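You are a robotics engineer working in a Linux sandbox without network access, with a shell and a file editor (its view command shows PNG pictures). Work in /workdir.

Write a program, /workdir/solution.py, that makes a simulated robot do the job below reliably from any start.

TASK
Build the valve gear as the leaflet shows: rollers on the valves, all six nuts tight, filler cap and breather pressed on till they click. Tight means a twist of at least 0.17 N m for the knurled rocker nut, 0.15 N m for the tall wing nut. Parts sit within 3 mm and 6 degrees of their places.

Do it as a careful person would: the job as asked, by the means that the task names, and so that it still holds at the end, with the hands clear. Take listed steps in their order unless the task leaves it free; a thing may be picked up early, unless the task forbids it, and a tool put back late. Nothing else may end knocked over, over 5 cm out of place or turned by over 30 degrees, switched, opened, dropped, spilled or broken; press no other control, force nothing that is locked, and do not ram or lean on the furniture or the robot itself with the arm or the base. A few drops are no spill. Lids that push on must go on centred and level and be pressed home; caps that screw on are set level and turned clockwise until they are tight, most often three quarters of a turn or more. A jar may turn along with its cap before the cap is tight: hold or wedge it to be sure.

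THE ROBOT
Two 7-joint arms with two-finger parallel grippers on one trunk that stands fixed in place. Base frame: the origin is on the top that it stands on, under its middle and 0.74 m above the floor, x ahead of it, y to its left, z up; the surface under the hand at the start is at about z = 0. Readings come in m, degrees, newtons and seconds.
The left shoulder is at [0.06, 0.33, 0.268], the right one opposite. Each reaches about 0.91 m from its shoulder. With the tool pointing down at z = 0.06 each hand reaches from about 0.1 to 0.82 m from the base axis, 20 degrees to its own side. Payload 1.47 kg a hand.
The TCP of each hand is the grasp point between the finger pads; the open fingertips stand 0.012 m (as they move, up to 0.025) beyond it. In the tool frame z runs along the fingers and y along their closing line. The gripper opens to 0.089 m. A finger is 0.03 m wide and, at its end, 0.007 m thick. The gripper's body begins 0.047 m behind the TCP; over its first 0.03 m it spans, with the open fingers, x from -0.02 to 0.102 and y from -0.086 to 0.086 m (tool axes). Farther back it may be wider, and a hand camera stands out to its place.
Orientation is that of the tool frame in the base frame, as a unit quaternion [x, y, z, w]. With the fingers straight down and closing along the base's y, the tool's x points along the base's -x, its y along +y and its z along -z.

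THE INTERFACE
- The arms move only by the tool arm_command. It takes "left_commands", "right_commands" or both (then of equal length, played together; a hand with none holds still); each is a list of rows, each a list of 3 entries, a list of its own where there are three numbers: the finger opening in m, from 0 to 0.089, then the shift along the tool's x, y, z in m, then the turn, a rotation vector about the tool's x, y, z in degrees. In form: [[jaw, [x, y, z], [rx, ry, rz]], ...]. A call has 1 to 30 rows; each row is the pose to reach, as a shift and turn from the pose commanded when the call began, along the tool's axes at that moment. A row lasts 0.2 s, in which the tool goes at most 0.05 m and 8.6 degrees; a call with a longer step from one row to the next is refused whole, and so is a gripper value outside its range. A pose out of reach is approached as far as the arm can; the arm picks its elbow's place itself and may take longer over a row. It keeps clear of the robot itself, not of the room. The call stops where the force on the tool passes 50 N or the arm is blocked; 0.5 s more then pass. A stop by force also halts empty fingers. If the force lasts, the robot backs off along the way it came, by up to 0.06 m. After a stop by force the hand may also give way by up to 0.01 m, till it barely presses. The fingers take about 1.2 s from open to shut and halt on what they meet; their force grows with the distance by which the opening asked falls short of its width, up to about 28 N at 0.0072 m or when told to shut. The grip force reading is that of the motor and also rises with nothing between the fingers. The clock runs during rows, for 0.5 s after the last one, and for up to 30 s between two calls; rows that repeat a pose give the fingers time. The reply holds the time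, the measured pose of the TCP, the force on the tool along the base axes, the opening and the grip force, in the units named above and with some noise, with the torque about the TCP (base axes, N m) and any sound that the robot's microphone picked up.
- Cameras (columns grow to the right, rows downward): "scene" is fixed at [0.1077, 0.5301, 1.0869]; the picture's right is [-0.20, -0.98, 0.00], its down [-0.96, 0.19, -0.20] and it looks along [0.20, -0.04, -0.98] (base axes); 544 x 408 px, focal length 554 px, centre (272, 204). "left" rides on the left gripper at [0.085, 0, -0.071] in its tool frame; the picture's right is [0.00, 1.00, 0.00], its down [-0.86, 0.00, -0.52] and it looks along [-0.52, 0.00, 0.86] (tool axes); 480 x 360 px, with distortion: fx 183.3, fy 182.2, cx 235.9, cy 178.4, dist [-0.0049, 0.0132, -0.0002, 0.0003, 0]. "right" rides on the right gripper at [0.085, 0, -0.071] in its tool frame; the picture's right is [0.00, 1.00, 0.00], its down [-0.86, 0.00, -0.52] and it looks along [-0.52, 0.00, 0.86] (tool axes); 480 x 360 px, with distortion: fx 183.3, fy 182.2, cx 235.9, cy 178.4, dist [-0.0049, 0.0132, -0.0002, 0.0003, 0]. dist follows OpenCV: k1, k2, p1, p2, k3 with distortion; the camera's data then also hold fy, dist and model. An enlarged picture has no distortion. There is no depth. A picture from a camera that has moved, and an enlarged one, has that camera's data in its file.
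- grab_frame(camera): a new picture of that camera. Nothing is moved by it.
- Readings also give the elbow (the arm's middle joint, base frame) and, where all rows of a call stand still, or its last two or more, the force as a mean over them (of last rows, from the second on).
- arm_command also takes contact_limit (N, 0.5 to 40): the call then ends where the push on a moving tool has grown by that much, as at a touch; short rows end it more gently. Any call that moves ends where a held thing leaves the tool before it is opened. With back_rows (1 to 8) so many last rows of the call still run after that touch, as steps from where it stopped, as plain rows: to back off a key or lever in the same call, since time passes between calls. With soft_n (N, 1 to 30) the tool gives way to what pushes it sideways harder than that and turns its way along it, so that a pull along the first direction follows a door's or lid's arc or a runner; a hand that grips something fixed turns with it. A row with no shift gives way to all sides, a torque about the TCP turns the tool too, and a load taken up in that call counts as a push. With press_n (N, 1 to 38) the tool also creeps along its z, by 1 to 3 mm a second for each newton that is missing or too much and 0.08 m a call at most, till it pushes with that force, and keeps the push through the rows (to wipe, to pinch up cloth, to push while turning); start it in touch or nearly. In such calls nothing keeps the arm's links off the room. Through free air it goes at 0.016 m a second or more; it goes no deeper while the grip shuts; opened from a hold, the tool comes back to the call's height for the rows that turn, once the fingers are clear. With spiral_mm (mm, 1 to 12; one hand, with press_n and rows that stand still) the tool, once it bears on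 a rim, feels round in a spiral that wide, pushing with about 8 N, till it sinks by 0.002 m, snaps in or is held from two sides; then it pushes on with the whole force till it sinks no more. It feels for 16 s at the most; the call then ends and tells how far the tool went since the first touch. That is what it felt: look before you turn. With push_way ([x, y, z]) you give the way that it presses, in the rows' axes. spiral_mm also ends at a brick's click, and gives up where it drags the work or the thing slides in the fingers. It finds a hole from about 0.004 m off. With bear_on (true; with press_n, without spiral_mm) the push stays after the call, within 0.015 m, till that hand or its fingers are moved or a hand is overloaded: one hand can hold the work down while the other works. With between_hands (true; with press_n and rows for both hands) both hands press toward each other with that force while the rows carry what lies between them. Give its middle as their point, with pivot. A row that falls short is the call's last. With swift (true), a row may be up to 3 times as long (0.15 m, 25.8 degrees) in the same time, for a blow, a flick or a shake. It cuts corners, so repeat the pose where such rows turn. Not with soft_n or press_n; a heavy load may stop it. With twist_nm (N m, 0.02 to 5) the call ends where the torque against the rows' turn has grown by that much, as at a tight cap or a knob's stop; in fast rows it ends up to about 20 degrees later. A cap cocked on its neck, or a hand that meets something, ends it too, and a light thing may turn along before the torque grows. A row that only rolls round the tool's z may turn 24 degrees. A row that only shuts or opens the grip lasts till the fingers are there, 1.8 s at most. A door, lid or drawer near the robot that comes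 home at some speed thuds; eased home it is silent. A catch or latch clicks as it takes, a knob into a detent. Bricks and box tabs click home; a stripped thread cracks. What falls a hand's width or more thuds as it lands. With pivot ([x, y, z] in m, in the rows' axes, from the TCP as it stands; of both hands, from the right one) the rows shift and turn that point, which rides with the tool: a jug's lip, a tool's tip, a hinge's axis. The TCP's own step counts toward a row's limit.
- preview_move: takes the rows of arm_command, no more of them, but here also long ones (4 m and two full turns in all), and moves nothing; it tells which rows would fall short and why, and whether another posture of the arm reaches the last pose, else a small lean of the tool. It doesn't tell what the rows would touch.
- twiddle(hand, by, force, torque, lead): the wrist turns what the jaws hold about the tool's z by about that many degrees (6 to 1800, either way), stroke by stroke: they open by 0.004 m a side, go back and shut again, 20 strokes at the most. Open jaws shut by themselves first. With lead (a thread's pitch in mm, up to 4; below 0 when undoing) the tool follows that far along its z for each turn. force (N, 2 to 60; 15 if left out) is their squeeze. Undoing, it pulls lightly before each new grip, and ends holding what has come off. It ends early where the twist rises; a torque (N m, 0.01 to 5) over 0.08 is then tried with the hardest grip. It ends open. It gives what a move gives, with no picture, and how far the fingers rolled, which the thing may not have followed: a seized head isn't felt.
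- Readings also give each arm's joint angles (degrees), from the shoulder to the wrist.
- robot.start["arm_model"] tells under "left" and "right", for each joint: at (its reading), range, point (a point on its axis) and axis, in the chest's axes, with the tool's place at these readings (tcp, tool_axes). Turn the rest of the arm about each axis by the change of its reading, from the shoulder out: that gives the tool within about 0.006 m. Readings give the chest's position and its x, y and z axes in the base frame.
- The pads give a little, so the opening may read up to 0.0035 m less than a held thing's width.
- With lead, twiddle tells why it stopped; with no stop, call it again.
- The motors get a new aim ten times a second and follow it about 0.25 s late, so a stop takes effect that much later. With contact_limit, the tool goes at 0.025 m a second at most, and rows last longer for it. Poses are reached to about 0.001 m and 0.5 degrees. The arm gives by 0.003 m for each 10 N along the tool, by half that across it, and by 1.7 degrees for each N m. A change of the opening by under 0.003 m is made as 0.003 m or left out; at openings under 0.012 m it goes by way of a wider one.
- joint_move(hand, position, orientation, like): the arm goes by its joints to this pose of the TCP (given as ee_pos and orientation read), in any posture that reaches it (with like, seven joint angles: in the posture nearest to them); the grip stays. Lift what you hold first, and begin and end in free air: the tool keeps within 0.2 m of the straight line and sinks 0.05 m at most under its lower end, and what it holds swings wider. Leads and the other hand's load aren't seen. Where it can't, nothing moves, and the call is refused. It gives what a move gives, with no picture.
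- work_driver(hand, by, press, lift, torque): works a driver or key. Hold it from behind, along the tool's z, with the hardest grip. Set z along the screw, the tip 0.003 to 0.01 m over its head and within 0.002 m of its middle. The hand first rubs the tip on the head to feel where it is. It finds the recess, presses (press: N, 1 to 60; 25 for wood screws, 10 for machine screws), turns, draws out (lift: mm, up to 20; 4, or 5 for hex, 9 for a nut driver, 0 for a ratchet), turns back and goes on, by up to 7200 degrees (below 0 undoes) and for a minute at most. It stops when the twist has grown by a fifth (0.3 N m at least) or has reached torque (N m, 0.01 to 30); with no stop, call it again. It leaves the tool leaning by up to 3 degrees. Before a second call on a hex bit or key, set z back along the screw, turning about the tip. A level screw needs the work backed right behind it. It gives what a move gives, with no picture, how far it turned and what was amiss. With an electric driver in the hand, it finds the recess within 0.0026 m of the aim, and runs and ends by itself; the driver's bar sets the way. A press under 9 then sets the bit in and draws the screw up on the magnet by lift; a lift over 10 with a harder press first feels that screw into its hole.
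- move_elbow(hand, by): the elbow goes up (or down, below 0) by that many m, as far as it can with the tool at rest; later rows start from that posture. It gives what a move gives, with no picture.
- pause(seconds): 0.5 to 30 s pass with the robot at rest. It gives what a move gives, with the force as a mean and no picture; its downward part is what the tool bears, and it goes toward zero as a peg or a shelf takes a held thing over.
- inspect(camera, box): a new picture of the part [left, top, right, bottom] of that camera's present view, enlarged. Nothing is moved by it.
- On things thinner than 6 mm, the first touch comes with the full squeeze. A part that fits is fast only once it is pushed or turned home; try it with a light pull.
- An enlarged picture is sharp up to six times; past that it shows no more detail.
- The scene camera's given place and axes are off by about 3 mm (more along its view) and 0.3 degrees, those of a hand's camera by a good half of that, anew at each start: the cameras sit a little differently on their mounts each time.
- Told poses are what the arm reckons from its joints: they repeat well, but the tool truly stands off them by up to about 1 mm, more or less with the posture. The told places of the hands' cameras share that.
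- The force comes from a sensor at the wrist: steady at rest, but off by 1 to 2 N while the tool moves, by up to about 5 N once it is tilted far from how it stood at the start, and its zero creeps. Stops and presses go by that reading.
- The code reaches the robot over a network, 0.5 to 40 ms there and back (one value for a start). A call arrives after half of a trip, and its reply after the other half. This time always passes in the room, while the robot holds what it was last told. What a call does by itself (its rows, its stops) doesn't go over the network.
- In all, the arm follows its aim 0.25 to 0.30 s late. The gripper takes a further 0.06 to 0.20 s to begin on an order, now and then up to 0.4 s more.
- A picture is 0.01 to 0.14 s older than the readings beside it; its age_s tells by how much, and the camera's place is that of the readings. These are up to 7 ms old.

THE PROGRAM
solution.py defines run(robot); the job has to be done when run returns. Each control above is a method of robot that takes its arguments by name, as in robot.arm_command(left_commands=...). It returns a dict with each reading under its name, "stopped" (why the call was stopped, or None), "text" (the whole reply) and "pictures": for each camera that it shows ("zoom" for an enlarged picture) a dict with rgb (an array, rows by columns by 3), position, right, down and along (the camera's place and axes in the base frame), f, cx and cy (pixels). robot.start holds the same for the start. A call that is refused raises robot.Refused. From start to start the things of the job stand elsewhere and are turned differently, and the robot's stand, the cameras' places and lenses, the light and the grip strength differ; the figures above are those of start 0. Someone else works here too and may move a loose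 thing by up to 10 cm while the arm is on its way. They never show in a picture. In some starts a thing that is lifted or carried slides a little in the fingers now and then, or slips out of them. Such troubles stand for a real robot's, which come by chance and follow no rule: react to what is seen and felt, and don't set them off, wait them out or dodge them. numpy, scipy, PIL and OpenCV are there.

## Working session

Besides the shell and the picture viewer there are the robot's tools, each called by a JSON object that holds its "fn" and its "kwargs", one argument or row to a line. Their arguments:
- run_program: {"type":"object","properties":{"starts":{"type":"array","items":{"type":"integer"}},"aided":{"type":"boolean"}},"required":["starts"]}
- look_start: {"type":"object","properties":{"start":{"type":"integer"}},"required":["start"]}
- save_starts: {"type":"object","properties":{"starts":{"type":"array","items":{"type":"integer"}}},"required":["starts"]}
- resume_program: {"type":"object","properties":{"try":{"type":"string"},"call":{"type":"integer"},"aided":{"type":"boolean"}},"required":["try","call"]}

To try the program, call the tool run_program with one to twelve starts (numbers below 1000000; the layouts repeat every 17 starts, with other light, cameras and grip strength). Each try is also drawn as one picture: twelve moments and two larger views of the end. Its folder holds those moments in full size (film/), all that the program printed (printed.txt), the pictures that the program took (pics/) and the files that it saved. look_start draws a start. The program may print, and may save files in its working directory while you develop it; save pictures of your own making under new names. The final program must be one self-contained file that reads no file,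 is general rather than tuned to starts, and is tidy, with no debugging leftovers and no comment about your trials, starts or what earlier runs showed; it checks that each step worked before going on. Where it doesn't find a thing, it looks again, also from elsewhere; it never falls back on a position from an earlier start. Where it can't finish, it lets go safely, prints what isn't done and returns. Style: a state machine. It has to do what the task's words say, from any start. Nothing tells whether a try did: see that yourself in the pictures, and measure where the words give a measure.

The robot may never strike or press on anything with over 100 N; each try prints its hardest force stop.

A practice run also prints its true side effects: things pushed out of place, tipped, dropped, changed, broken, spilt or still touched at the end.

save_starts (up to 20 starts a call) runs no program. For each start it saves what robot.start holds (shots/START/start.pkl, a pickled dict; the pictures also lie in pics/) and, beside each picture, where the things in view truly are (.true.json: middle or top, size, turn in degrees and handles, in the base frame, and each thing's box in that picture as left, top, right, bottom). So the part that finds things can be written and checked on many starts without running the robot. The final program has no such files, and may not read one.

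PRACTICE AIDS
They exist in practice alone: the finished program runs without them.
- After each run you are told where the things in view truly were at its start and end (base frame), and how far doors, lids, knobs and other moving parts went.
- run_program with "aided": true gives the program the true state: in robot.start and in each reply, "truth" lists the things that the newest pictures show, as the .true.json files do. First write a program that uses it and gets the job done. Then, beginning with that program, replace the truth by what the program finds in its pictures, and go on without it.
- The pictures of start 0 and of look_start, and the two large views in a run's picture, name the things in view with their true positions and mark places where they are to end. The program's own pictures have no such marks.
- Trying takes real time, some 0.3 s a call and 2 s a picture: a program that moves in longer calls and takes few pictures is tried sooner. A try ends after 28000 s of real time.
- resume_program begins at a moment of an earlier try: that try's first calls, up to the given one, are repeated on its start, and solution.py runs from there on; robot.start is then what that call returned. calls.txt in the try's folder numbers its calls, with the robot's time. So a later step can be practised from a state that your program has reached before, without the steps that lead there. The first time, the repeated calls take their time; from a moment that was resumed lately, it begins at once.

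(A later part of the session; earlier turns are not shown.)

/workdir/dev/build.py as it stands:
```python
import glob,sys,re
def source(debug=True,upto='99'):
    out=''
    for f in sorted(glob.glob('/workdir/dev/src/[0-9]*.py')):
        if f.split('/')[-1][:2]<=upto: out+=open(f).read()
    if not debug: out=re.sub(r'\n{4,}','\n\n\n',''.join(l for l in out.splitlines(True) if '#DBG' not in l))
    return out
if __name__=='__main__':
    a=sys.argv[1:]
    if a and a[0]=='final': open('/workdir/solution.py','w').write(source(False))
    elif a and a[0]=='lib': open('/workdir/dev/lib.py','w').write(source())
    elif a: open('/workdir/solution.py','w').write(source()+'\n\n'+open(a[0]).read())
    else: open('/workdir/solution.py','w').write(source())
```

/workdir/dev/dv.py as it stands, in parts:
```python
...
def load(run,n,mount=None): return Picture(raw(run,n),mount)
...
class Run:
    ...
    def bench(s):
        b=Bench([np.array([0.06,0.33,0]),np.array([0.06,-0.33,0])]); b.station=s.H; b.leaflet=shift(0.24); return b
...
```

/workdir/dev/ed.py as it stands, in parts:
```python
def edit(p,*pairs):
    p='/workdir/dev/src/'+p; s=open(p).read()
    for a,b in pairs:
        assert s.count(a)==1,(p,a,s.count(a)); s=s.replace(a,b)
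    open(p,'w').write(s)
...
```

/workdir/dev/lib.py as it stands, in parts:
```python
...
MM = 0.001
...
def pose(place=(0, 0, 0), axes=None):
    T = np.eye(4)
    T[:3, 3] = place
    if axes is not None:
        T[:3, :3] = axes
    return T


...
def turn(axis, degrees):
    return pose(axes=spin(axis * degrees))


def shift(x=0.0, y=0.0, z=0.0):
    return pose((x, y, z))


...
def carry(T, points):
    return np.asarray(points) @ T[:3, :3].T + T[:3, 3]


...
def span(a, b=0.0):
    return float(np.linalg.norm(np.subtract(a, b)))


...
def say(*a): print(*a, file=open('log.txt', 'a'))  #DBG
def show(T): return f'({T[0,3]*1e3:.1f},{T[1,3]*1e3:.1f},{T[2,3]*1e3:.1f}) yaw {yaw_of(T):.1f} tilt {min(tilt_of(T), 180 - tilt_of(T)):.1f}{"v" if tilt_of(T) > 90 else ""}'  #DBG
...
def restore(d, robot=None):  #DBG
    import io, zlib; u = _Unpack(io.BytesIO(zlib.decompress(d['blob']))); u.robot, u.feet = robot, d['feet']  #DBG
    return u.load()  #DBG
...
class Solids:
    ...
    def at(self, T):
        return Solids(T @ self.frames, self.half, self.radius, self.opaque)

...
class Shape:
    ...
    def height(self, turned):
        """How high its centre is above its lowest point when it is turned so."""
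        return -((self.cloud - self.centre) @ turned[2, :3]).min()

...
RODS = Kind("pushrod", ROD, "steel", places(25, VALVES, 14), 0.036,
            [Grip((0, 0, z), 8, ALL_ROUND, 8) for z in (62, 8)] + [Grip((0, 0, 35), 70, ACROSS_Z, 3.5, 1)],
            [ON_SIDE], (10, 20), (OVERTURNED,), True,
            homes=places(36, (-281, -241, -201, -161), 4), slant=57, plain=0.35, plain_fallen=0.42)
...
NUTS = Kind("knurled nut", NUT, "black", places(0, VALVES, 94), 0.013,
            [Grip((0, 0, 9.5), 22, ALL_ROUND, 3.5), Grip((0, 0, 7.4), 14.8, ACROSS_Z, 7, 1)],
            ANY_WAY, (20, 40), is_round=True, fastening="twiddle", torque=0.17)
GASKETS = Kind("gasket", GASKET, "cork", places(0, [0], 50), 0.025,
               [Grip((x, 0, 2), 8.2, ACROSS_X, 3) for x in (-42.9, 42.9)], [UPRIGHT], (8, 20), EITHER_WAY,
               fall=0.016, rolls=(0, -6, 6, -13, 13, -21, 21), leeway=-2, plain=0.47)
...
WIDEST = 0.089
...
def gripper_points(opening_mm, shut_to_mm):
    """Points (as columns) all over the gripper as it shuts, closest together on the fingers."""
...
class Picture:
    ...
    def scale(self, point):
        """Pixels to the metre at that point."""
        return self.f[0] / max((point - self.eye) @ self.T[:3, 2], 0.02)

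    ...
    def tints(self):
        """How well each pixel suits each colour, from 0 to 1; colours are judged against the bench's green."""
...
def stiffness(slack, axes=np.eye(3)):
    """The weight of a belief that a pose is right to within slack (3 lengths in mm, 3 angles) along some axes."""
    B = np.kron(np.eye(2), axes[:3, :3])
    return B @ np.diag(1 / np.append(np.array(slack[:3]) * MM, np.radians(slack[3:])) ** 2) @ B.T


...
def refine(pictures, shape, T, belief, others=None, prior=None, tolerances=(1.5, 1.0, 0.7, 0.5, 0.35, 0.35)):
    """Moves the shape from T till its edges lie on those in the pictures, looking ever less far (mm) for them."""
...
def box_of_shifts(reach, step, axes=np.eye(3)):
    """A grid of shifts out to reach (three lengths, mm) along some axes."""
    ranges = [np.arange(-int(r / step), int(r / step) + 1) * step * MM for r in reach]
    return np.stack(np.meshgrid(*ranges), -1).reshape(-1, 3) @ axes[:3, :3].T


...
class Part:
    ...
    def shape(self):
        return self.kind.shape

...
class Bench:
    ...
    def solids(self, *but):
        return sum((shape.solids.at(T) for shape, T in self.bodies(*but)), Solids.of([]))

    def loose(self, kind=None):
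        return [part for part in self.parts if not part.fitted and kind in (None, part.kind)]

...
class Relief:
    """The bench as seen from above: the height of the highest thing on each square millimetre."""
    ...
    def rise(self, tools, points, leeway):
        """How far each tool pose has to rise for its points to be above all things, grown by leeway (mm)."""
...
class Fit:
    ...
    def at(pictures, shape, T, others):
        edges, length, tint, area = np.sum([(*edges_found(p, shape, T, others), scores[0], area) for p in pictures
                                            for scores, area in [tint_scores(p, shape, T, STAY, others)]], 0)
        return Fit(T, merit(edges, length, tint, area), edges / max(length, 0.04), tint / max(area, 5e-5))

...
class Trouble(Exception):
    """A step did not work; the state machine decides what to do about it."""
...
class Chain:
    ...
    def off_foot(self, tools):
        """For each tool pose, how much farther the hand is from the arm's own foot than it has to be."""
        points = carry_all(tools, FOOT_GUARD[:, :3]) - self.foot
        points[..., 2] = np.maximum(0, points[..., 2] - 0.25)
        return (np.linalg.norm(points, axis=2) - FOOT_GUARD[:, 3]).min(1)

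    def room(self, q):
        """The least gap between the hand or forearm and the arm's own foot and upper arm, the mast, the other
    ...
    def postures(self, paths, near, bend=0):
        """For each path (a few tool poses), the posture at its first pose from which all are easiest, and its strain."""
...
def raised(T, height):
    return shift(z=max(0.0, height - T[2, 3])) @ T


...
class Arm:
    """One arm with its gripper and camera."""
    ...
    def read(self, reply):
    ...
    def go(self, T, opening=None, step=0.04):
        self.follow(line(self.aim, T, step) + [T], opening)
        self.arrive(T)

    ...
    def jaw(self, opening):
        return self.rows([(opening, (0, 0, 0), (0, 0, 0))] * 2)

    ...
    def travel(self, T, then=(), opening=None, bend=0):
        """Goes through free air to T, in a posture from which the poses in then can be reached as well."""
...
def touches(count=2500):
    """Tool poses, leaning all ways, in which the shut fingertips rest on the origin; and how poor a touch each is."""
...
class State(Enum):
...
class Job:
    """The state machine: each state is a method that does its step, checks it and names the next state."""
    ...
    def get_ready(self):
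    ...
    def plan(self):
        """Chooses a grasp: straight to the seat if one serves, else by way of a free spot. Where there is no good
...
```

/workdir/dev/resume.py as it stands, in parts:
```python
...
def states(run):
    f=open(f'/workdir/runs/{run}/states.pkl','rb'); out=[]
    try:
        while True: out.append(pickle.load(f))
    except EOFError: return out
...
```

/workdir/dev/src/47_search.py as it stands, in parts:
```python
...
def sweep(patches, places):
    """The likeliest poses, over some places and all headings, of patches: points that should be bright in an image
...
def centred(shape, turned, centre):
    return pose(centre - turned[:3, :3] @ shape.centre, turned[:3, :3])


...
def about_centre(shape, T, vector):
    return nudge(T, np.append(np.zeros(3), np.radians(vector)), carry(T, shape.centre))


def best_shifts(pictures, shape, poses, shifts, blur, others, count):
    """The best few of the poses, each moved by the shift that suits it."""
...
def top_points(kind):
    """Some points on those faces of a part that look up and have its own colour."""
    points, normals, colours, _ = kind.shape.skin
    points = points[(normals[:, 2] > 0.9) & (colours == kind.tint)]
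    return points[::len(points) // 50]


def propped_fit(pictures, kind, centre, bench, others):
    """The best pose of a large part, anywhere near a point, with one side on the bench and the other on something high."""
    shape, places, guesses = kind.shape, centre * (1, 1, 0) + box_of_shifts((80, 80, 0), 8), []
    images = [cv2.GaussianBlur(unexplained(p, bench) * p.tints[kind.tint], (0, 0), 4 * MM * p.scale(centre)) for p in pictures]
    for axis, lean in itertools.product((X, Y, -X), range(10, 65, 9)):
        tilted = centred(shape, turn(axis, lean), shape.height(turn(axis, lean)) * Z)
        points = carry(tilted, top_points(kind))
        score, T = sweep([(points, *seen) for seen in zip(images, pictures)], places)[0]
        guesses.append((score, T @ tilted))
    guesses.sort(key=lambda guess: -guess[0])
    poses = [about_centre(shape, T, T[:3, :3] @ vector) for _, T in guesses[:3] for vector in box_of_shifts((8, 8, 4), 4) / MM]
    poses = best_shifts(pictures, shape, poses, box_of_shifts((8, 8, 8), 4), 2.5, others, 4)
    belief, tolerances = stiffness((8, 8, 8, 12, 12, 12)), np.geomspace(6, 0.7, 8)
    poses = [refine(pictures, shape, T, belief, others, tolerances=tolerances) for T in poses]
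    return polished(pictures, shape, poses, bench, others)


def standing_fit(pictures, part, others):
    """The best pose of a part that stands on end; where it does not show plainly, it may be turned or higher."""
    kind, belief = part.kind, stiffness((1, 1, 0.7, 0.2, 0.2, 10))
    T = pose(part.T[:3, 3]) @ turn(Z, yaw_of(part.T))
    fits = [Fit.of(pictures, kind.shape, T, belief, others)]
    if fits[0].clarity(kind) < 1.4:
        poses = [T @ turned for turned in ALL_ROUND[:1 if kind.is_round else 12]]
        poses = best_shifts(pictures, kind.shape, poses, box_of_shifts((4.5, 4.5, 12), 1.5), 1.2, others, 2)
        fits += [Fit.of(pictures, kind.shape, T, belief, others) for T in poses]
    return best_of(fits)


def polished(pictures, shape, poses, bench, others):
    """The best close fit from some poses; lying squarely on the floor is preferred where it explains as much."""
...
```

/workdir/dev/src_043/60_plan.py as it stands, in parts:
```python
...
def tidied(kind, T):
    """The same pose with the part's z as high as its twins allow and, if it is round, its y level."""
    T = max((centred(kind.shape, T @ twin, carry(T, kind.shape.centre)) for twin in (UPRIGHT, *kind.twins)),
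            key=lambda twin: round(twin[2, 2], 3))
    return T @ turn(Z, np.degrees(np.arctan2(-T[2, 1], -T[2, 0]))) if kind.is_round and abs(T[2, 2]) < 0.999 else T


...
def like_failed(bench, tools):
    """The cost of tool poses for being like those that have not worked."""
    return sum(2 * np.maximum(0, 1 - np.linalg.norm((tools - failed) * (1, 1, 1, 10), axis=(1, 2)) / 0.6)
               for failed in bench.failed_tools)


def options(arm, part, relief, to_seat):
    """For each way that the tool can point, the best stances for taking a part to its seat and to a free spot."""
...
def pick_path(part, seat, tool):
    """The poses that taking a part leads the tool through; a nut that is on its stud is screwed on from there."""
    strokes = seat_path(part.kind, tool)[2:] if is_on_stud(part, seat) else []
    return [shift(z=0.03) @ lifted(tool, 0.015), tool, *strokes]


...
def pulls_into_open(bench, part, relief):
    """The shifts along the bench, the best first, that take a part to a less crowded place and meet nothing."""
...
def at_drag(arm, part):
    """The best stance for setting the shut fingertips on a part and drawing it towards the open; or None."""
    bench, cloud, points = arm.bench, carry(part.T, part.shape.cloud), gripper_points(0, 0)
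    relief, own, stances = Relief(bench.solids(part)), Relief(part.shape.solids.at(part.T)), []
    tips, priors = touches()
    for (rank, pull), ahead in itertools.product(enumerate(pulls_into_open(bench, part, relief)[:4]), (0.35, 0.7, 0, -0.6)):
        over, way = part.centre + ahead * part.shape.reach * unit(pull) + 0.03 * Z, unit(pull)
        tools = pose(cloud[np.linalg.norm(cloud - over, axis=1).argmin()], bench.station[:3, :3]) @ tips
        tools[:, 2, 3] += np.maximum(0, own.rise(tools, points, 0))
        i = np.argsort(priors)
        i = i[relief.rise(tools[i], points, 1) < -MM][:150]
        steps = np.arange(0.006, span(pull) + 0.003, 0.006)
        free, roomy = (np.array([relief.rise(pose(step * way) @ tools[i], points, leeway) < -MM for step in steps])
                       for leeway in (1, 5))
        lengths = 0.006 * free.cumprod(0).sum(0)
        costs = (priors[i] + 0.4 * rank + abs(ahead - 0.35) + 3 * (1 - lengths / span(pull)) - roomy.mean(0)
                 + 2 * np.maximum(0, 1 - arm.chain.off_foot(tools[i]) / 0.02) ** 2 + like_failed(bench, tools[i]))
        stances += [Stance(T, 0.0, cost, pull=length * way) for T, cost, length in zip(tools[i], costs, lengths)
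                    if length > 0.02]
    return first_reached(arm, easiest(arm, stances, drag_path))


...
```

```bash
cd /workdir; cat > /tmp/b.py <<'E'
from dv import *
Arm.reaches=lambda s,T,o: True
def at_step(name,n):
    from resume import states
    for d in states(name):
        if 'CHOOSE' in str(d['state']):
            job,_=restore(d)
            if len(job.steps)==n: return job
job=at_step('035_start128',6); b=job.bench
st,T=pickle.load(open('/tmp/g.pkl','rb'))
g=b.loose(GASKETS)[0]; g.T=tidied(GASKETS,T); g.measured=True; job.part=g; job.to_seat=True
t=time.time(); print(job.plan(), time.time()-t)
job=at_step('035_start125',7); b=job.bench
n=b.loose(NUTS)[0]; job.part=n
for xy in [(0.146,0.337),(0.135,0.33),(0.155,0.33),(0.165,0.33),(0.12,0.39),(0.12,0.27),(0.06,0.41),(0.06,0.25)]:
    n.T=shift(*xy,0); n.measured=True; n.setbacks=0; job.to_seat=True; job.part=n
    t=time.time()
    try: r=job.plan()
    except Trouble as e: r=e
    print(xy, round(span(np.array(xy),(0.06,0.33)),3), r, round(time.time()-t,1), len(pulls_into_open(b,n,Relief(b.solids(n)))))
E
./py /tmp/b.py 2>&1 | cut -c1-200; grep -n "^def crowding" -A22 dev/src/60_plan.py
```

```text
Traceback (most recent call last):
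  File "/tmp/b.py", line 9, in <module>
    job=at_step('035_start128',6); b=job.bench
  File "/tmp/b.py", line 5, in at_step
    for d in states(name):
             ~~~~~~^^^^^^
  File "/workdir/dev/resume.py", line 5, in states
    f=open(f'/workdir/runs/{run}/states.pkl','rb'); out=[]
FileNotFoundError: [Errno 2] No such file or directory: '/workdir/runs/035_start128/states.pkl'
242:def crowding(bench, part, spots):
243-    """How hard a part would be to take from each spot, for the things round it and the robot itself; and its room."""
244-    solids, spots = bench.solids(part), spots * (1, 1, 0)
245-    room = np.min([solids.distance(spots + height * Z) for height in (0.003, 0.06)], 0) - min(part.shape.reach, 0.05)
246-    to_foot, to_mast = (np.linalg.norm(spots - place, axis=1) for place in (bench.feet[0], 0))
247-    return ((np.maximum(0, 0.05 - room) / 0.04) ** 2 + np.maximum(0, 0.23 - to_foot) / 0.05
248-            + np.maximum(0, 0.22 - to_mast) / 0.05 + np.maximum(0, -spots[:, 1]) / 0.1), room
249-
250-
251-def free_spots(bench, part, shun):
252-    """Places on the bare bench and their costs: best near the part and not crowded, but away from those to shun."""
253-    spots = carry(bench.station, box_of_shifts((200, 280, 0), 10)) * (1, 1, 0)
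254-    costs, room = crowding(bench, part, spots)
255-    costs += np.linalg.norm(spots - part.centre, axis=1) / 0.4
256-    costs += sum(3 * np.maximum(0, 1 - np.linalg.norm(spots - place, axis=1) / 0.16) for place in shun)
257-    chosen, is_open = [], room > -0.01
258-    while len(chosen) < 24 and is_open.any():
259-        chosen.append(np.argmin(costs + 100 * ~is_open))
260-        is_open &= np.linalg.norm(spots - spots[chosen[-1]], axis=1) > 0.025
261-    return spots[chosen], costs[chosen]
262-
263-
264-def at_rest(arm, seat, shun):
```

```bash
cd /workdir; ls runs/*/states.pkl | sed 's/runs\///; s/\/states.pkl//' | awk -F_start '{printf "%s(%d) ", $0, $2%17}'; sed -i 's/035_start128/039_start145/; s/035_start125/039_start142/' /tmp/b.py; ./py /tmp/b.py 2>&1 | cut -c1-200
```

```text
014_start0(0) 014_start10(10) 014_start3(3) 015_start0(0) 015_start10(10) 015_start3(3) 017_start0(0) 017_start10(10) 017_start3(3) 018_start10(10) 018_start3(3) 019_start10(10) 020_start34(0) 020_start35(1) 020_start36(2) 020_start37(3) 020_start38(4) 020_start39(5) 020_start40(6) 020_start41(7) 020_start42(8) 020_start43(9) 020_start44(10) 020_start45(11) 022_start34(0) 022_start35(1) 022_start36(2) 022_start37(3) 022_start38(4) 022_start39(5) 022_start40(6) 022_start41(7) 022_start42(8) 022_start43(9) 022_start44(10) 022_start45(11) 024_start52(1) 024_start53(2) 024_start55(4) 024_start56(5) 024_start57(6) 024_start59(8) 024_start62(11) 024_start63(12) 024_start64(13) 024_start65(14) 024_start66(15) 024_start67(16) 025_start68(0) 025_start69(1) 025_start70(2) 025_start71(3) 025_start72(4) 025_start73(5) 025_start75(7) 025_start76(8) 025_start77(9) 025_start78(10) 025_start81(13) 025_start84(16) 026_start85(0) 026_start86(1) 026_start87(2) 026_start88(3) 026_start89(4) 026_start90(5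) 026_start91(6) 026_start92(7) 029_start85(0) 029_start86(1) 029_start87(2) 029_start89(4) 029_start90(5) 029_start91(6) 030_start100(15) 030_start93(8) 030_start94(9) 030_start95(10) 030_start96(11) 030_start97(12) 030_start98(13) 030_start99(14) 031_start101(16) 031_start102(0) 031_start103(1) 031_start104(2) 031_start105(3) 031_start106(4) 031_start107(5) 031_start108(6) 032_start100(15) 032_start106(4) 032_start85(0) 032_start87(2) 032_start89(4) 032_start91(6) 032_start94(9) 032_start97(12) 033_start109(7) 033_start110(8) 033_start111(9) 033_start112(10) 033_start113(11) 033_start114(12) 033_start115(13) 033_start116(14) 037_start129(10) 037_start130(11) 037_start132(13) 037_start134(15) 037_start135(16) 037_start137(1) 037_start138(2) 037_start140(4) 038_start134(15) 039_start141(5) 039_start142(6) 039_start143(7) 039_start144(8) 039_start145(9) 039_start146(10) 039_start147(11) 039_start148(12) 040_start141(5) 040_start142(6) 040_start143(7) 040_start144(8) 040_start145(9) 040_start146(10) 040_start147(11) 040_start148(12) 042_start136(0) 042_start137(1) 042_start138(2) 042_start139(3) 042_start140(4) 042_start141(5) 042_start142(6) 042_start143(7) 042_start144(8) 042_start146(10)   plan seat (371.6,615.1,76.0) yaw -168.0 tilt 25.2v G (42.9,-0.0,23.8) yaw 90.0 tilt 0.0v w 0.008199999999999999 open 0.02 1.6 3.0
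State.PICK 0.8192176818847656
(0.146, 0.337) 0.086 no grasp reaches the knurled nut 4.4 8
(0.135, 0.33) 0.075 no grasp reaches the knurled nut 1.9 5
  plan drag (171.5,333.4,40.5) yaw 153.1 tilt 26.3v [-0.001  0.162  0.   ] grasp None 6.4
(0.155, 0.33) 0.095 State.DRAG 1.7 8
  plan move (175.6,323.9,30.6) yaw -30.0 tilt 11.2v G (10.6,-6.1,30.6) yaw -30.0 tilt 11.2v w 0.022 open 0.034 1.4 8.7
(0.165, 0.33) 0.105 State.PICK 0.2 7
  plan move (126.0,400.3,29.9) yaw 60.0 tilt 33.8v G (6.0,10.3,29.9) yaw 60.0 tilt 33.8v w 0.022 open 0.034 1.4 6.2
(0.12, 0.39) 0.085 State.PICK 0.2 7
  plan move (126.0,259.7,29.9) yaw -60.0 tilt 33.8v G (6.0,-10.3,29.9) yaw -60.0 tilt 33.8v w 0.022 open 0.034 1.4 6.2
(0.12, 0.27) 0.085 State.PICK 0.2 8
  plan move (60.0,421.9,29.9) yaw 90.0 tilt 33.8v G (0.0,11.9,29.9) yaw 90.0 tilt 33.8v w 0.022 open 0.034 1.4 6.5
(0.06, 0.41) 0.08 State.PICK 0.3 7
  plan move (60.0,238.1,29.9) yaw -90.0 tilt 33.8v G (0.0,-11.9,29.9) yaw -90.0 tilt 33.8v w 0.022 open 0.034 1.4 6.6
(0.06, 0.25) 0.08 State.PICK 0.3 7
```

```bash
cd /workdir; cat > /tmp/c.py <<'E'
exec(open('/tmp/b.py').read().split("job=at_step('039_start145'")[0])
job=at_step('039_start142',7); b=job.bench; arm=job.arm
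n=b.loose(NUTS)[0]; n.T=shift(.146,.337,0)
relief=Relief(b.solids(n))
S=sorted(options(arm,n,relief,False),key=lambda s:-arm.chain.off_foot(s.T[None])[0])[:12]
for s in S:
    q,st=arm.chain.postures([pick_path(n,None,s.T)],arm.q)
    print(show(s.T), round(s.cost,1), arm.chain.off_foot(s.T[None]).round(3), st.round(1), q.round(), arm.chain.room(q).round(3))
print(pulls_into_open(b,n,relief))
import inspect
E
./py /tmp/c.py 2>&1 | cut -c1-220; sed -n 216,241p dev/src/60_plan.py
```

```text
(153.6,350.1,29.1) yaw -120.0 tilt 45.0v 12.0 [-0.013] [5.5] [[  14.  -36.  -66.  169.  -15.   74. -144.]] [-0.013]
(154.0,350.8,29.9) yaw -120.0 tilt 33.8v 14.2 [-0.017] [6.6] [[ -13.  -40.  -34.  176.   -8.   71. -150.]] [-0.017]
(154.1,351.0,30.1) yaw 60.0 tilt 22.5v 12.7 [-0.018] [7.7] [[  49.  -17.  -80.  159.  173.  -43. -142.]] [-0.018]
(152.0,347.3,31.6) yaw 60.0 tilt 33.8v 13.0 [-0.018] [6.6] [[-73. -45.  42. 175.  34.  83.  -6.]] [-0.018]
(150.6,354.2,27.1) yaw -105.0 tilt 56.2v 14.5 [-0.018] [6.5] [[  20.  -30.  -86.  164.   -9.   74. -148.]] [-0.018]
(154.1,351.0,29.6) yaw -120.0 tilt 22.5v 14.3 [-0.021] [7.2] [[ -35.   -2.   -5.  160. -169.  -44.   11.]] [-0.021]
(154.0,323.2,29.9) yaw 120.0 tilt 33.8v 16.4 [-0.024] [8.1] [[ 11. -43.  34. 178.   7.  71. 147.]] [-0.024]
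(149.9,351.7,30.5) yaw -105.0 tilt 45.0v 16.8 [-0.024] [7.5] [[  -6.  -36.  -58.  172.  -10.   72. -144.]] [-0.024]
(149.1,348.5,29.9) yaw 75.0 tilt 33.8v 16.1 [-0.025] [8.3] [[-80. -49.  40. 177.  37.  85.  -2.]] [-0.025]
(147.9,343.9,38.4) yaw 75.0 tilt 45.0v 19.5 [-0.027] [7.8] [[-49. -26.  -4. 173.  15.  76.  14.]] [-0.027]
(150.6,319.8,27.8) yaw 105.0 tilt 56.2v 18.4 [-0.027] [7.8] [[ 43.  34.  16. 146. 157. -61.   9.]] [-0.027]
(146.0,354.8,27.8) yaw -90.0 tilt 56.2v 21.9 [-0.033] [9.4] [[   2.  -38.  -85.  168.  -15.   74. -140.]] [-0.033]
[array([0.0409, 0.1547, 0.    ]), array([ 0.042 , -0.1544, -0.    ]), array([-0.042 ,  0.1544,  0.    ]), array([0.0352, 0.0355, 0.    ]), array([0.029 , 0.0079, 0.    ]), array([ 0.029 , -0.0077,  0.    ]), array([ 0.03

def pick_path(part, seat, tool):
    """The poses that taking a part leads the tool through; a nut that is on its stud is screwed on from there."""
    strokes = seat_path(part.kind, tool)[2:] if is_on_stud(part, seat) else []
    return [shift(z=0.03) @ lifted(tool, 0.015), tool, *strokes]


def seat_path(kind, tool):
    """The poses that fitting takes the tool through: over the work, down and, if it has to screw, round and up."""
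    strokes = [tool @ turn(Z, a) for a in (60, 120, 180)] + [shift(z=0.03) @ tool @ HALF_TURN]
    return [shift(z=0.07) @ tool, tool] + (strokes if kind.torque else [])


def at_seat(arm, kind, seat, G, width, relief, slack=MM):
    """The best stance for fitting a part that is held at G (the tool's pose in the part's frame), or None."""
    tools, stances = shift(z=kind.fall) @ np.array(likenesses(kind, seat)) @ G, {}
    for clearance, leeway, cost in ((2, 0, 0.9), (4, 0, 0.5), (2, 2, 0.4), (4, 2, 0.0)):
        opening = round(width / MM) + 2 * clearance
        rise = relief.rise(tools, gripper_points(opening, round(width / MM)), kind.leeway + leeway)
        costs = cost + np.maximum(0, rise) / MM
        for i in np.nonzero((rise < slack) & (lean_of(tools) < kind.slant + 4))[0]:
            if i not in stances or costs[i] < stances[i].cost:
                stances[i] = Stance(tools[i], opening * MM, costs[i])
    return next(easiest(arm, stances.values(), lambda s: seat_path(kind, s.T)), None)
```

```bash
cd /workdir; cat > /tmp/e.py <<'E'
from ed import *
edit('60_plan.py',
('''        i = np.argsort(priors)
        i = i[relief.rise(tools[i], points, 1) < -MM][:150]
''','''        doubts = priors + 2 * np.maximum(0, 1 - arm.chain.off_foot(tools) / 0.02) ** 2
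        i = np.argsort(doubts)
        i = i[relief.rise(tools[i], points, 1) < -MM][:150]
'''),
('''        costs = (priors[i] + 0.4 * rank + abs(ahead - 0.35) + 3 * (1 - lengths / span(pull)) - roomy.mean(0)
                 + 2 * np.maximum(0, 1 - arm.chain.off_foot(tools[i]) / 0.02) ** 2 + like_failed(bench, tools[i]))
''','''        costs = (doubts[i] + 0.4 * rank + abs(ahead - 0.35) + 3 * (1 - lengths / span(pull)) - roomy.mean(0)
                 + like_failed(bench, tools[i]))
'''))
E
cd dev; PYTHONPATH=. python3 /tmp/e.py; cd ..; ./py /tmp/b.py 2>&1 | cut -c1-200 | sed -n 3,9p
```

```text
(0.146, 0.337) 0.086 no grasp reaches the knurled nut 4.7 8
(0.135, 0.33) 0.075 no grasp reaches the knurled nut 1.9 5
  plan drag (174.8,337.1,40.5) yaw 153.1 tilt 26.3v [0.021 0.021 0.   ] grasp None 6.4
(0.155, 0.33) 0.095 State.DRAG 1.8 8
  plan move (175.6,323.9,30.6) yaw -30.0 tilt 11.2v G (10.6,-6.1,30.6) yaw -30.0 tilt 11.2v w 0.022 open 0.034 1.4 8.7
(0.165, 0.33) 0.105 State.PICK 0.3 7
  plan move (126.0,400.3,29.9) yaw 60.0 tilt 33.8v G (6.0,10.3,29.9) yaw 60.0 tilt 33.8v w 0.022 open 0.034 1.4 6.2
```

```bash
cd /workdir; cat > /tmp/c.py <<'E'
exec(open('/tmp/b.py').read().split("job=at_step('039_start145'")[0])
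job=at_step('039_start142',7); b=job.bench; arm=job.arm
part=b.loose(NUTS)[0]; part.T=shift(.146,.337,0)
cloud, points = carry(part.T, part.shape.cloud), gripper_points(0, 0)
relief, own = Relief(b.solids(part)), Relief(part.shape.solids.at(part.T))
tips,priors=touches()
for off in (0,0.006,0.009):
    over=part.centre+off*X+0.03*Z
    tools = pose(cloud[np.linalg.norm(cloud - over, axis=1).argmin()], b.station[:3, :3]) @ tips
    tools[:, 2, 3] += np.maximum(0, own.rise(tools, points, 0))
    free=relief.rise(tools,points,1)<-MM
    of=arm.chain.off_foot(tools)
    i=np.argsort(-of*free+~free)[:40]
    q,st=arm.chain.postures([[shift(z=0.05)@T,T] for T in tools[i]],arm.q)
    print(off,free.sum(),(of[free]>0).sum())
    for k in np.argsort(st)[:4]: print('  ',show(tools[i[k]]),of[i[k]].round(3),st[k].round(1),q[k].round(),arm.chain.room(q[k][None]).round(3),priors[i[k]].round(1))
E
./py /tmp/c.py 2>&1 | cut -c1-220
```

```text
0 70 0
   (162.5,340.4,40.5) yaw 153.1 tilt 26.3v -0.006 4.4 [ -39.   -3.   -4.  159. -165.  -48.  -84.] [-0.006] 1.7
   (152.5,345.0,43.8) yaw 73.0 tilt 41.6v -0.015 5.3 [-31. -27.  -4. 169.   9.  78.  29.] [-0.015] 2.0
   (155.3,345.7,43.5) yaw -89.8 tilt 46.3v -0.017 5.5 [ -33.  -20.   -5.  166.   10.   78. -143.] [-0.017] 2.2
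   (154.7,344.4,43.8) yaw -91.9 tilt 43.4v -0.018 5.8 [ -32.  -24.   -5.  168.   10.   78. -141.] [-0.018] 2.1
0.006 88 0
   (165.8,337.3,40.5) yaw 153.1 tilt 26.3v -0.002 3.9 [ -37.   -2.   -5.  159. -164.  -48.  -83.] [-0.002] 1.7
   (161.9,346.2,40.1) yaw 50.4 tilt 14.4v -0.009 5.1 [ 61. -20. -40. 164. 157. -48. -88.] [-0.009] 1.9
   (163.7,328.3,39.5) yaw 111.4 tilt 28.0v -0.01 5.3 [-42. -48.  38. 173.  27.  81.  77.] [-0.01] 2.2
   (158.0,341.3,43.8) yaw -91.9 tilt 43.4v -0.017 5.7 [ -30.  -24.   -5.  168.   11.   78. -141.] [-0.017] 2.1
0.009 105 0
   (167.5,337.3,40.5) yaw 153.1 tilt 26.3v -0.0 3.7 [ -37.   -2.   -5.  159. -164.  -48.  -83.] [-0.] 1.7
   (163.6,346.2,40.1) yaw 50.4 tilt 14.4v -0.008 4.9 [ 61. -19. -41. 164. 157. -48. -89.] [-0.008] 1.9
   (165.4,328.3,39.5) yaw 111.4 tilt 28.0v -0.009 5.1 [-42. -48.  38. 173.  27.  81.  77.] [-0.009] 2.2
   (159.7,341.3,43.8) yaw -91.9 tilt 43.4v -0.016 5.4 [ -30.  -24.   -5.  168.   11.   78. -140.] [-0.016] 2.1
```

```bash
cd /workdir; sed -i 's/pulls_into_open(bench, part, relief)\[:4\]/pulls_into_open(bench, part, relief)[:6]/' dev/src/60_plan.py; ./py /tmp/b.py 2>&1 | cut -c1-200 | sed -n 3,8p
```

```text
  plan drag (167.5,339.0,40.5) yaw 153.1 tilt 26.3v [0.029 0.008 0.   ] grasp None 8.9
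(0.146, 0.337) 0.086 State.DRAG 2.1 8
(0.135, 0.33) 0.075 no grasp reaches the knurled nut 2.1 5
  plan drag (174.8,337.1,40.5) yaw 153.1 tilt 26.3v [0.021 0.021 0.   ] grasp None 6.4
(0.155, 0.33) 0.095 State.DRAG 2.2 8
  plan move (175.6,323.9,30.6) yaw -30.0 tilt 11.2v G (10.6,-6.1,30.6) yaw -30.0 tilt 11.2v w 0.022 open 0.034 1.4 8.7
```

```bash
cd /workdir; cat dev/resume.py; cat dev/src/15_dbg.py; sed -n '540,552p' runs/043_start162/calls.txt | tr '\n' ';'; echo; sed -n '566,580p' runs/043_start159/calls.txt | tr '\n' ';'
```

```text
"""resume.py RUN TIME [STATE] [extra.py]: builds solution.py to go on from the checkpoint at that time"""
import sys,pickle,base64,os
sys.path.insert(0,'/workdir/dev'); import build
def states(run):
    f=open(f'/workdir/runs/{run}/states.pkl','rb'); out=[]
    try:
        while True: out.append(pickle.load(f))
    except EOFError: return out
if __name__=='__main__':
    run,t=sys.argv[1],float(sys.argv[2]); rest=sys.argv[3:]
    extra=''.join(open(a).read() for a in rest if a.endswith('.py')); names=[a for a in rest if not a.endswith('.py')]
    d=min((d for d in states(run) if not names or d['state']==names[0]),key=lambda d:abs(d['t']-t))
    calls=[l.split() for l in open(f'/workdir/runs/{run}/calls.txt') if l[0].isdigit()]
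    n=[c for c in calls if float(c[1])<=d['t']+0.051][-1]
    code=f'''

def run(robot):
    import base64
    job, state = restore(_pickle.loads(base64.b64decode({base64.b64encode(pickle.dumps(d))!r})), robot)
    job.arm.read(robot.start)
    if 'prepare' in globals(): state = prepare(job, state)
    job.run(state)
'''
    open('/workdir/solution.py','w').write(build.source()+code+'\n\n'+extra)
    print(d['t'],d['state'],d['steps'],'-> call',n)
import time as _time, os as _os, pickle as _pickle  #DBG
_T0 = _time.time()  #DBG
def say(*a): print(*a, file=open('log.txt', 'a'))  #DBG
def show(T): return f'({T[0,3]*1e3:.1f},{T[1,3]*1e3:.1f},{T[2,3]*1e3:.1f}) yaw {yaw_of(T):.1f} tilt {min(tilt_of(T), 180 - tilt_of(T)):.1f}{"v" if tilt_of(T) > 90 else ""}'  #DBG
def trace(arm, rows, options): open('trace.txt', 'a').write(f"{arm.reply['t']:.1f} {_time.time()-_T0:.0f} {arm.side[0]} n{len(rows)} {options or ''} {show(arm.T)} w{arm.width} F{arm.force.tolist()} T{arm.reply[arm.side+'_torque']} q{np.round(arm.q).astype(int).tolist()} " + ' | '.join(l[:300] for l in arm.reply['text'].split('\n') if not l.startswith(('left', 'right', 'chest', 't:'))) + '\n')  #DBG
def note_picture(arm, p, reply):  #DBG
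    p.name = int(max((f.split('_')[0] for f in _os.listdir('pics')), key=int))  #DBG
    p.truth = reply.get('truth')  #DBG
    open('pictures.txt', 'a').write(repr(dict(n=p.name, t=arm.reply['t'], tool=arm.T.round(5).tolist(), width=arm.width, mount=arm.mount.round(5).tolist(), truth=p.truth)) + '\n')  #DBG
class _Pack(_pickle.Pickler):  #DBG
    def persistent_id(s, o):  #DBG
        if isinstance(o, Kind): return ('kind', LEAFLET_ORDER.index(o))  #DBG
        if isinstance(o, State): return ('state', o.name)  #DBG
        if isinstance(o, Picture): return ('eye', o.T.tolist())  #DBG
        if o is s.robot: return ('robot', 0)  #DBG
        if o is s.shape: return ('shape', 0)  #DBG
    def reducer_override(s, o):  #DBG
        if isinstance(o, type) and o.__name__ in globals() and globals()[o.__name__] is o and o.__module__ == Kind.__module__: return eval, (o.__name__,)  #DBG
        return NotImplemented  #DBG
class _Unpack(_pickle.Unpickler):  #DBG
    def persistent_load(s, i):  #DBG
        if i[0] == 'eye': p = Picture.__new__(Picture); p.T = np.array(i[1]); return p  #DBG
        return LEAFLET_ORDER[i[1]] if i[0] == 'kind' else State[i[1]] if i[0] == 'state' else s.robot if i[0] == 'robot' else Bench(s.feet).robot  #DBG
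    def find_class(s, m, n): return (lambda name: globals()[name]) if n == 'eval' else super().find_class(m, n)  #DBG
def checkpoint(job, state):  #DBG
    import io, zlib; f = io.BytesIO(); p = _Pack(f); p.robot, p.shape = job.arm.robot, job.bench.robot  #DBG
    keep = [(a, a.reply, a.lens) for a in (job.arm, job.idle_arm)]  #DBG
    for a, r, l in keep: a.reply, a.lens = {k: v for k, v in r.items() if k not in ('pictures', 'arm_model', 'truth')}, dict(l, rgb=np.zeros((360, 480, 0), np.uint8))  #DBG
    p.dump((job, state))  #DBG
    for a, r, l in keep: a.reply, a.lens = r, l  #DBG
    _pickle.dump(dict(t=job.arm.reply['t'], state=state.name, steps=len(job.steps), feet=job.bench.feet, blob=zlib.compress(f.getvalue())), open('states.pkl', 'ab'))  #DBG
def restore(d, robot=None):  #DBG
    import io, zlib; u = _Unpack(io.BytesIO(zlib.decompress(d['blob']))); u.robot, u.feet = robot, d['feet']  #DBG
    return u.load()  #DBG
def true_of(picture, part):  #DBG
    c = [t for t in picture.truth or [] if part.kind.name.split()[-1] in t['name'].split() and ('guide' in t['name']) == ('guide' in part.kind.name) and ('nut' in t['name']) == ('nut' in part.kind.name)]  #DBG
    if not c: return ''  #DBG
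    t = min(c, key=lambda t: span(t['centre'], part.centre))  #DBG
    return f"{((np.array(t['centre']) - part.centre) / MM).round(1)} yaw {wrap(t['yaw'] + 90 - yaw_of(part.T)):.0f} tilt {t.get('tilt')}/{tilt_of(part.T):.1f}"  #DBG
540 1543.1 s arm_command;541 1544.7 s arm_command;542 1547.3 s arm_command;543 1548.2 s arm_command;544 1548.2 s inspect;545 1550.2 s arm_command;546 1552.5 s joint_move;547 1553.5 s arm_command;548 1555.5 s arm_command;549 1555.5 s inspect;550 1560.3 s arm_command;551 1560.3 s inspect;552 1560.7 s inspect;
566 1390.3 s arm_command;567 1440.5 s twiddle;568 1441.5 s arm_command;569 1454.7 s twiddle;570 1455.7 s arm_command;571 1456.7 s arm_command;572 1459.7 s arm_command;573 1459.7 s inspect;574 1461.9 s arm_command;575 1461.9 s inspect;576 1465.5 s arm_command;577 1465.5 s inspect;578 1470.4 s arm_command;579 1472.3 s joint_move;580 1474.0 s arm_command;
```

{"fn": "save_starts", "kwargs": {
  "starts": [159,162]
}}

```text
shots/159: start.pkl, pics/000_scene.true.json, pics/000_right.true.json, pics/000_left.true.json
shots/162: start.pkl, pics/000_scene.true.json, pics/000_right.true.json, pics/000_left.true.json
```

```bash
cd /workdir; python3 - <<'E'
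import pickle,base64,numpy as np
D={}
for s in (159,162):
    st=pickle.load(open(f'shots/{s}/start.pkl','rb'))
    d={k:st[k] for k in ('arm_model','chest position','chest axes')}
    d['pictures']={k:dict(v,rgb=np.zeros((360,480,0),np.uint8)) for k,v in st['pictures'].items() if k!='scene'}
    D[s]=d
open('dev/t9.py','w').write(f'''class Wrapped:
    def __init__(self, robot, extra):
        self._r, self.start = robot, {{**robot.start, **extra}}
    def __getattr__(self, n):
        return getattr(self._r, n)


def run(robot):
    import base64
    D = _pickle.loads(base64.b64decode({base64.b64encode(pickle.dumps(D))!r}))
    case = 162 if robot.start['t'] > 1500 else 159
    job = Job(Wrapped(robot, D[case]))
    job.arm.go(raised(job.arm.aim, 0.25), 0.04)
    job.get_ready()
    done = 14 if case == 162 else 13
    job.bench.parts = [p for p in job.bench.parts if p.kind is not RODS]
    for kind, seat in job.steps[:done]:
        job.bench.parts.append(Part(kind, job.bench.station @ seat, fitted=True))
    job.steps = job.steps[done:done + 1]
    job.run(State.SEARCH)
''')
E
python3 dev/build.py dev/t9.py
```

```text
(no output)
```

{"fn": "resume_program", "kwargs": {
  "try": "043_start162",
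  "call": 549
}}

```text
start 162: the program ran to its end; ended at 2413 s after 416 calls; force stops 0; side effects: none; picture: runs/045_start162/film.png
truly, at the start (base frame, m): pushrod middle [0.276, 0.381, 0.039], turned -90.0 degrees; rocker arm middle [0.053, 0.762, 0.01], turned -14.0 degrees; pushrod middle [0.276, 0.341, 0.039], turned -90.0 degrees; rocker arm middle [0.229, 0.805, 0.015], turned 101.0 degrees; pushrod middle [0.276, 0.301, 0.039], turned -90.0 degrees; rocker arm middle [0.326, 0.491, 0.01], turned -18.0 degrees; pushrod middle [0.276, 0.261, 0.039], turned -90.0 degrees; rocker arm middle [0.16, 0.558, 0.01], turned -79.0 degrees; pushrod guide middle [0.325, 0.619, 0.005], turned 107.0 degrees; pushrod guide middle [0.402, 0.518, 0.005], turned 26.0 degrees; cork gasket middle [0.4, 0.728, 0.014], turned -90.0 degrees; clear rocker cover middle [0.383, 0.328, 0.043], turned -81.0 degrees; knurled rocker nut middle [0.041, 0.59, 0.008], turned -139.0 degrees; knurled rocker nut middle [0.093, 0.567, 0.008], turned 57.0 degrees; knurled rocker nut middle [0.269, 0.668, 0.01], turned 170.0 degrees; knurled rocker nut middle [0.148, 0.865, 0.008], turned 79.0 degrees
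truly, at the end (base frame, m): pushrod middle [0.265, 0.602, 0.049], turned -27.0 degrees; rocker arm middle [0.241, 0.563, 0.088], turned -88.0 degrees; rocker arm middle [0.229, 0.805, 0.015], turned 101.0 degrees; rocker arm middle [0.241, 0.523, 0.088], turned -86.0 degrees; pushrod middle [0.265, 0.483, 0.049], turned -40.0 degrees; rocker arm middle [0.24, 0.482, 0.088], turned -90.0 degrees; pushrod guide middle [0.265, 0.503, 0.055], turned 90.0 degrees; pushrod guide middle [0.265, 0.582, 0.055], turned 90.0 degrees; cork gasket middle [0.4, 0.728, 0.014], turned -90.0 degrees; clear rocker cover middle [0.383, 0.328, 0.043], turned -81.0 degrees; knurled rocker nut middle [0.24, 0.603, 0.101], turned 20.0 degrees; knurled rocker nut middle [0.372, 0.554, 0.008], turned 81.0 degrees; knurled rocker nut middle [0.24, 0.523, 0.101], turned -48.0 degrees; knurled rocker nut middle [0.24, 0.563, 0.101], turned 172.0 degrees; tall wing nut middle [0.204, 0.376, 0.062], turned -90.0 degrees; tall wing nut middle [0.204, 0.266, 0.062], turned -90.0 degrees
Setback in FIT: the knurled nut does not go home
Setback in FIT: the knurled nut does not go home
Setback in FIT: the knurled nut does not go home
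Setback in FIT: the knurled nut does not go home
Setback in FIT: the knurled nut does not go home
Setback in FIT: the knurled nut does not go home
Setback in FIT: the knurled nut does not go home
Setback in FIT: the knurled nut does not go home
Setback in FIT: the knurled nut does not go home
Setback in FIT: the knurled nut does not go home
Setback in FIT: the knurled nut does not go home
Setback in FIT: the knurled nut does not go home
Setback in FIT: the knurled nut does not go home
Not done: knurled nut (1)
```

```bash
cd /workdir; python3 dev/build.py final; grep -h -c "DROP.*gasket" runs/0{29,32,38,40}_*/log.txt | tr '\n' ' '; for f in runs/0{29,32,38,40}_*/log.txt; do grep -H "examined \(gasket\|cover\)" $f | awk '{e=$0; sub(/.* e/,"",e); if (e+0<0.5) print}' | cut -c6-170 | head -3; done | head -30
```

```text
0 0 0 0 0 0 0 0 0 0 0 0 0 0 0 0 0 0 0 0 0 0 0 032_start100/log.txt:  examined cover [396, 398] <(459.4,311.5,-2.6) yaw 104.0 tilt 2.4 m-977 e0.09 t0.28> from (450.7,319.6,2.7) yaw 0.2 tilt 3.8
040_start143/log.txt:  examined cover [246, 248] <(291.7,389.6,36.1) yaw -179.4 tilt 6.3 m86 e0.40 t0.07> from (289.8,392.3,54.3) yaw 0.4 tilt 0.0
040_start143/log.txt:  examined cover [298, 300] <(287.3,392.5,40.5) yaw 0.6 tilt 3.8 m29 e0.35 t0.07> from (289.8,392.3,54.3) yaw 0.4 tilt 0.0
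040_start143/log.txt:  examined cover [395, 397] <(288.2,391.4,48.1) yaw 0.5 tilt 1.8 m104 e0.39 t0.06> from (289.8,392.3,54.3) yaw 0.4 tilt 0.0
040_start145/log.txt:  examined cover [160, 162] <(389.7,352.7,4.0) yaw 17.4 tilt 8.7 m-536 e0.24 t0.36> from (385.1,376.5,0.4) yaw 16.8 tilt 0.2
```

```bash
cd /workdir; cat > /tmp/e.py <<'E'
from ed import *
s=open('src/47_search.py').read()
a=s.index('def propped_fit'); b=s.index('def standing_fit(')
s=s[:a]+'''def propped_fit(pictures, kind, centre, bench, others):
    """The best pose of a large part, anywhere near a point, that is propped up by other things or lies on them."""
    shape, places, guesses = kind.shape, centre * (1, 1, 0) + box_of_shifts((80, 80, 0), 8), []
    images = [cv2.GaussianBlur(p.tints[kind.tint], (0, 0), 4 * MM * p.scale(centre)) for p in pictures]
    for axis, lean, lowest in itertools.product((X, Y), range(0, 65, 9), (0, 0.05, 0.09)):
        tilted = centred(shape, turn(axis, lean), (lowest + shape.height(turn(axis, lean))) * Z)
        if tilted[2, 3] < 0.125:
            points = carry(tilted, top_points(kind))
            score, T = sweep([(points, *seen) for seen in zip(images, pictures)], places)[0]
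            guesses.append((score, T @ tilted))
    guesses.sort(key=lambda guess: -guess[0])
    poses = [about_centre(shape, T, T[:3, :3] @ vector) for _, T in guesses[:4] for vector in box_of_shifts((5, 5, 5), 5) / MM]
    poses = best_shifts(pictures, shape, poses, box_of_shifts((8, 8, 16), 4), 2.5, others, 5)
    belief, tolerances = stiffness((8, 8, 8, 12, 12, 12)), np.geomspace(6, 0.7, 8)
    poses = [refine(pictures, shape, T, belief, others, tolerances=tolerances) for T in poses]
    return polished(pictures, shape, poses + [about_centre(shape, T, 180 * T[:3, 2]) for T in poses], bench, others)


'''+s[b:]
open('src/47_search.py','w').write(s)
E
cd dev; PYTHONPATH=. python3 /tmp/e.py; cd ..; ./py /tmp/a.py | grep -v recognised
cat > dev/t10.py <<'E'
class DropJob(Job):
    """Does the gasket only and drops it on purpose."""
    def __init__(self, robot):
        super().__init__(robot)
        self.rng = np.random.default_rng(int(abs(np.asarray(robot.start["pictures"]["left"]["rgb"]).astype(int).sum())))
        self.drops = 0
        self.steps = [s for s in self.steps if s[0] is GASKETS]

    def fit(self):
        arm = self.arm
        if self.drops < 2:
            self.drops += 1
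            mid = arm.aim.copy()
            mid[:3, 3] += self.rng.uniform(0.4, 1.0) * (self.seat[:3, 3] - self.part.T[:3, 3])
            mid[2, 3] = 0.19 + self.rng.uniform(0, 0.03)
            arm.travel(mid @ turn(Z, self.rng.uniform(-70, 70)))
            say('DROP', self.part.kind.name, show(self.part.T))
            arm.jaw(min(arm.width + 0.012, WIDEST))
            raise Trouble('dropped on purpose')
        return super().fit()


PATIENCE = 9


def run(robot):
    DropJob(robot).run()
E
python3 dev/build.py dev/t10.py
```

```text
[0.358  0.5436 0.0034] 0.9400167127308727
<(363.8,553.3,0.9) yaw 113.3 tilt 0.3 m151 e0.25 t0.56> <(368.7,574.1,49.2) yaw -80.9 tilt 25.2 m2740 e0.72 t0.99> 1.5217338515237115 [0.3695 0.574  0.051 ] 2.3455286026000977 5.753183364868164
[0.358  0.5436 0.0034] 0.9400167127308727
<(369.7,560.5,10.2) yaw 109.9 tilt 6.2 m340 e0.26 t0.61> <(368.2,573.8,49.8) yaw 99.1 tilt 25.2 m2770 e0.73 t0.99> 1.5538112579438215 [0.3691 0.5738 0.0516] 2.0755982398986816 5.843106508255005
```

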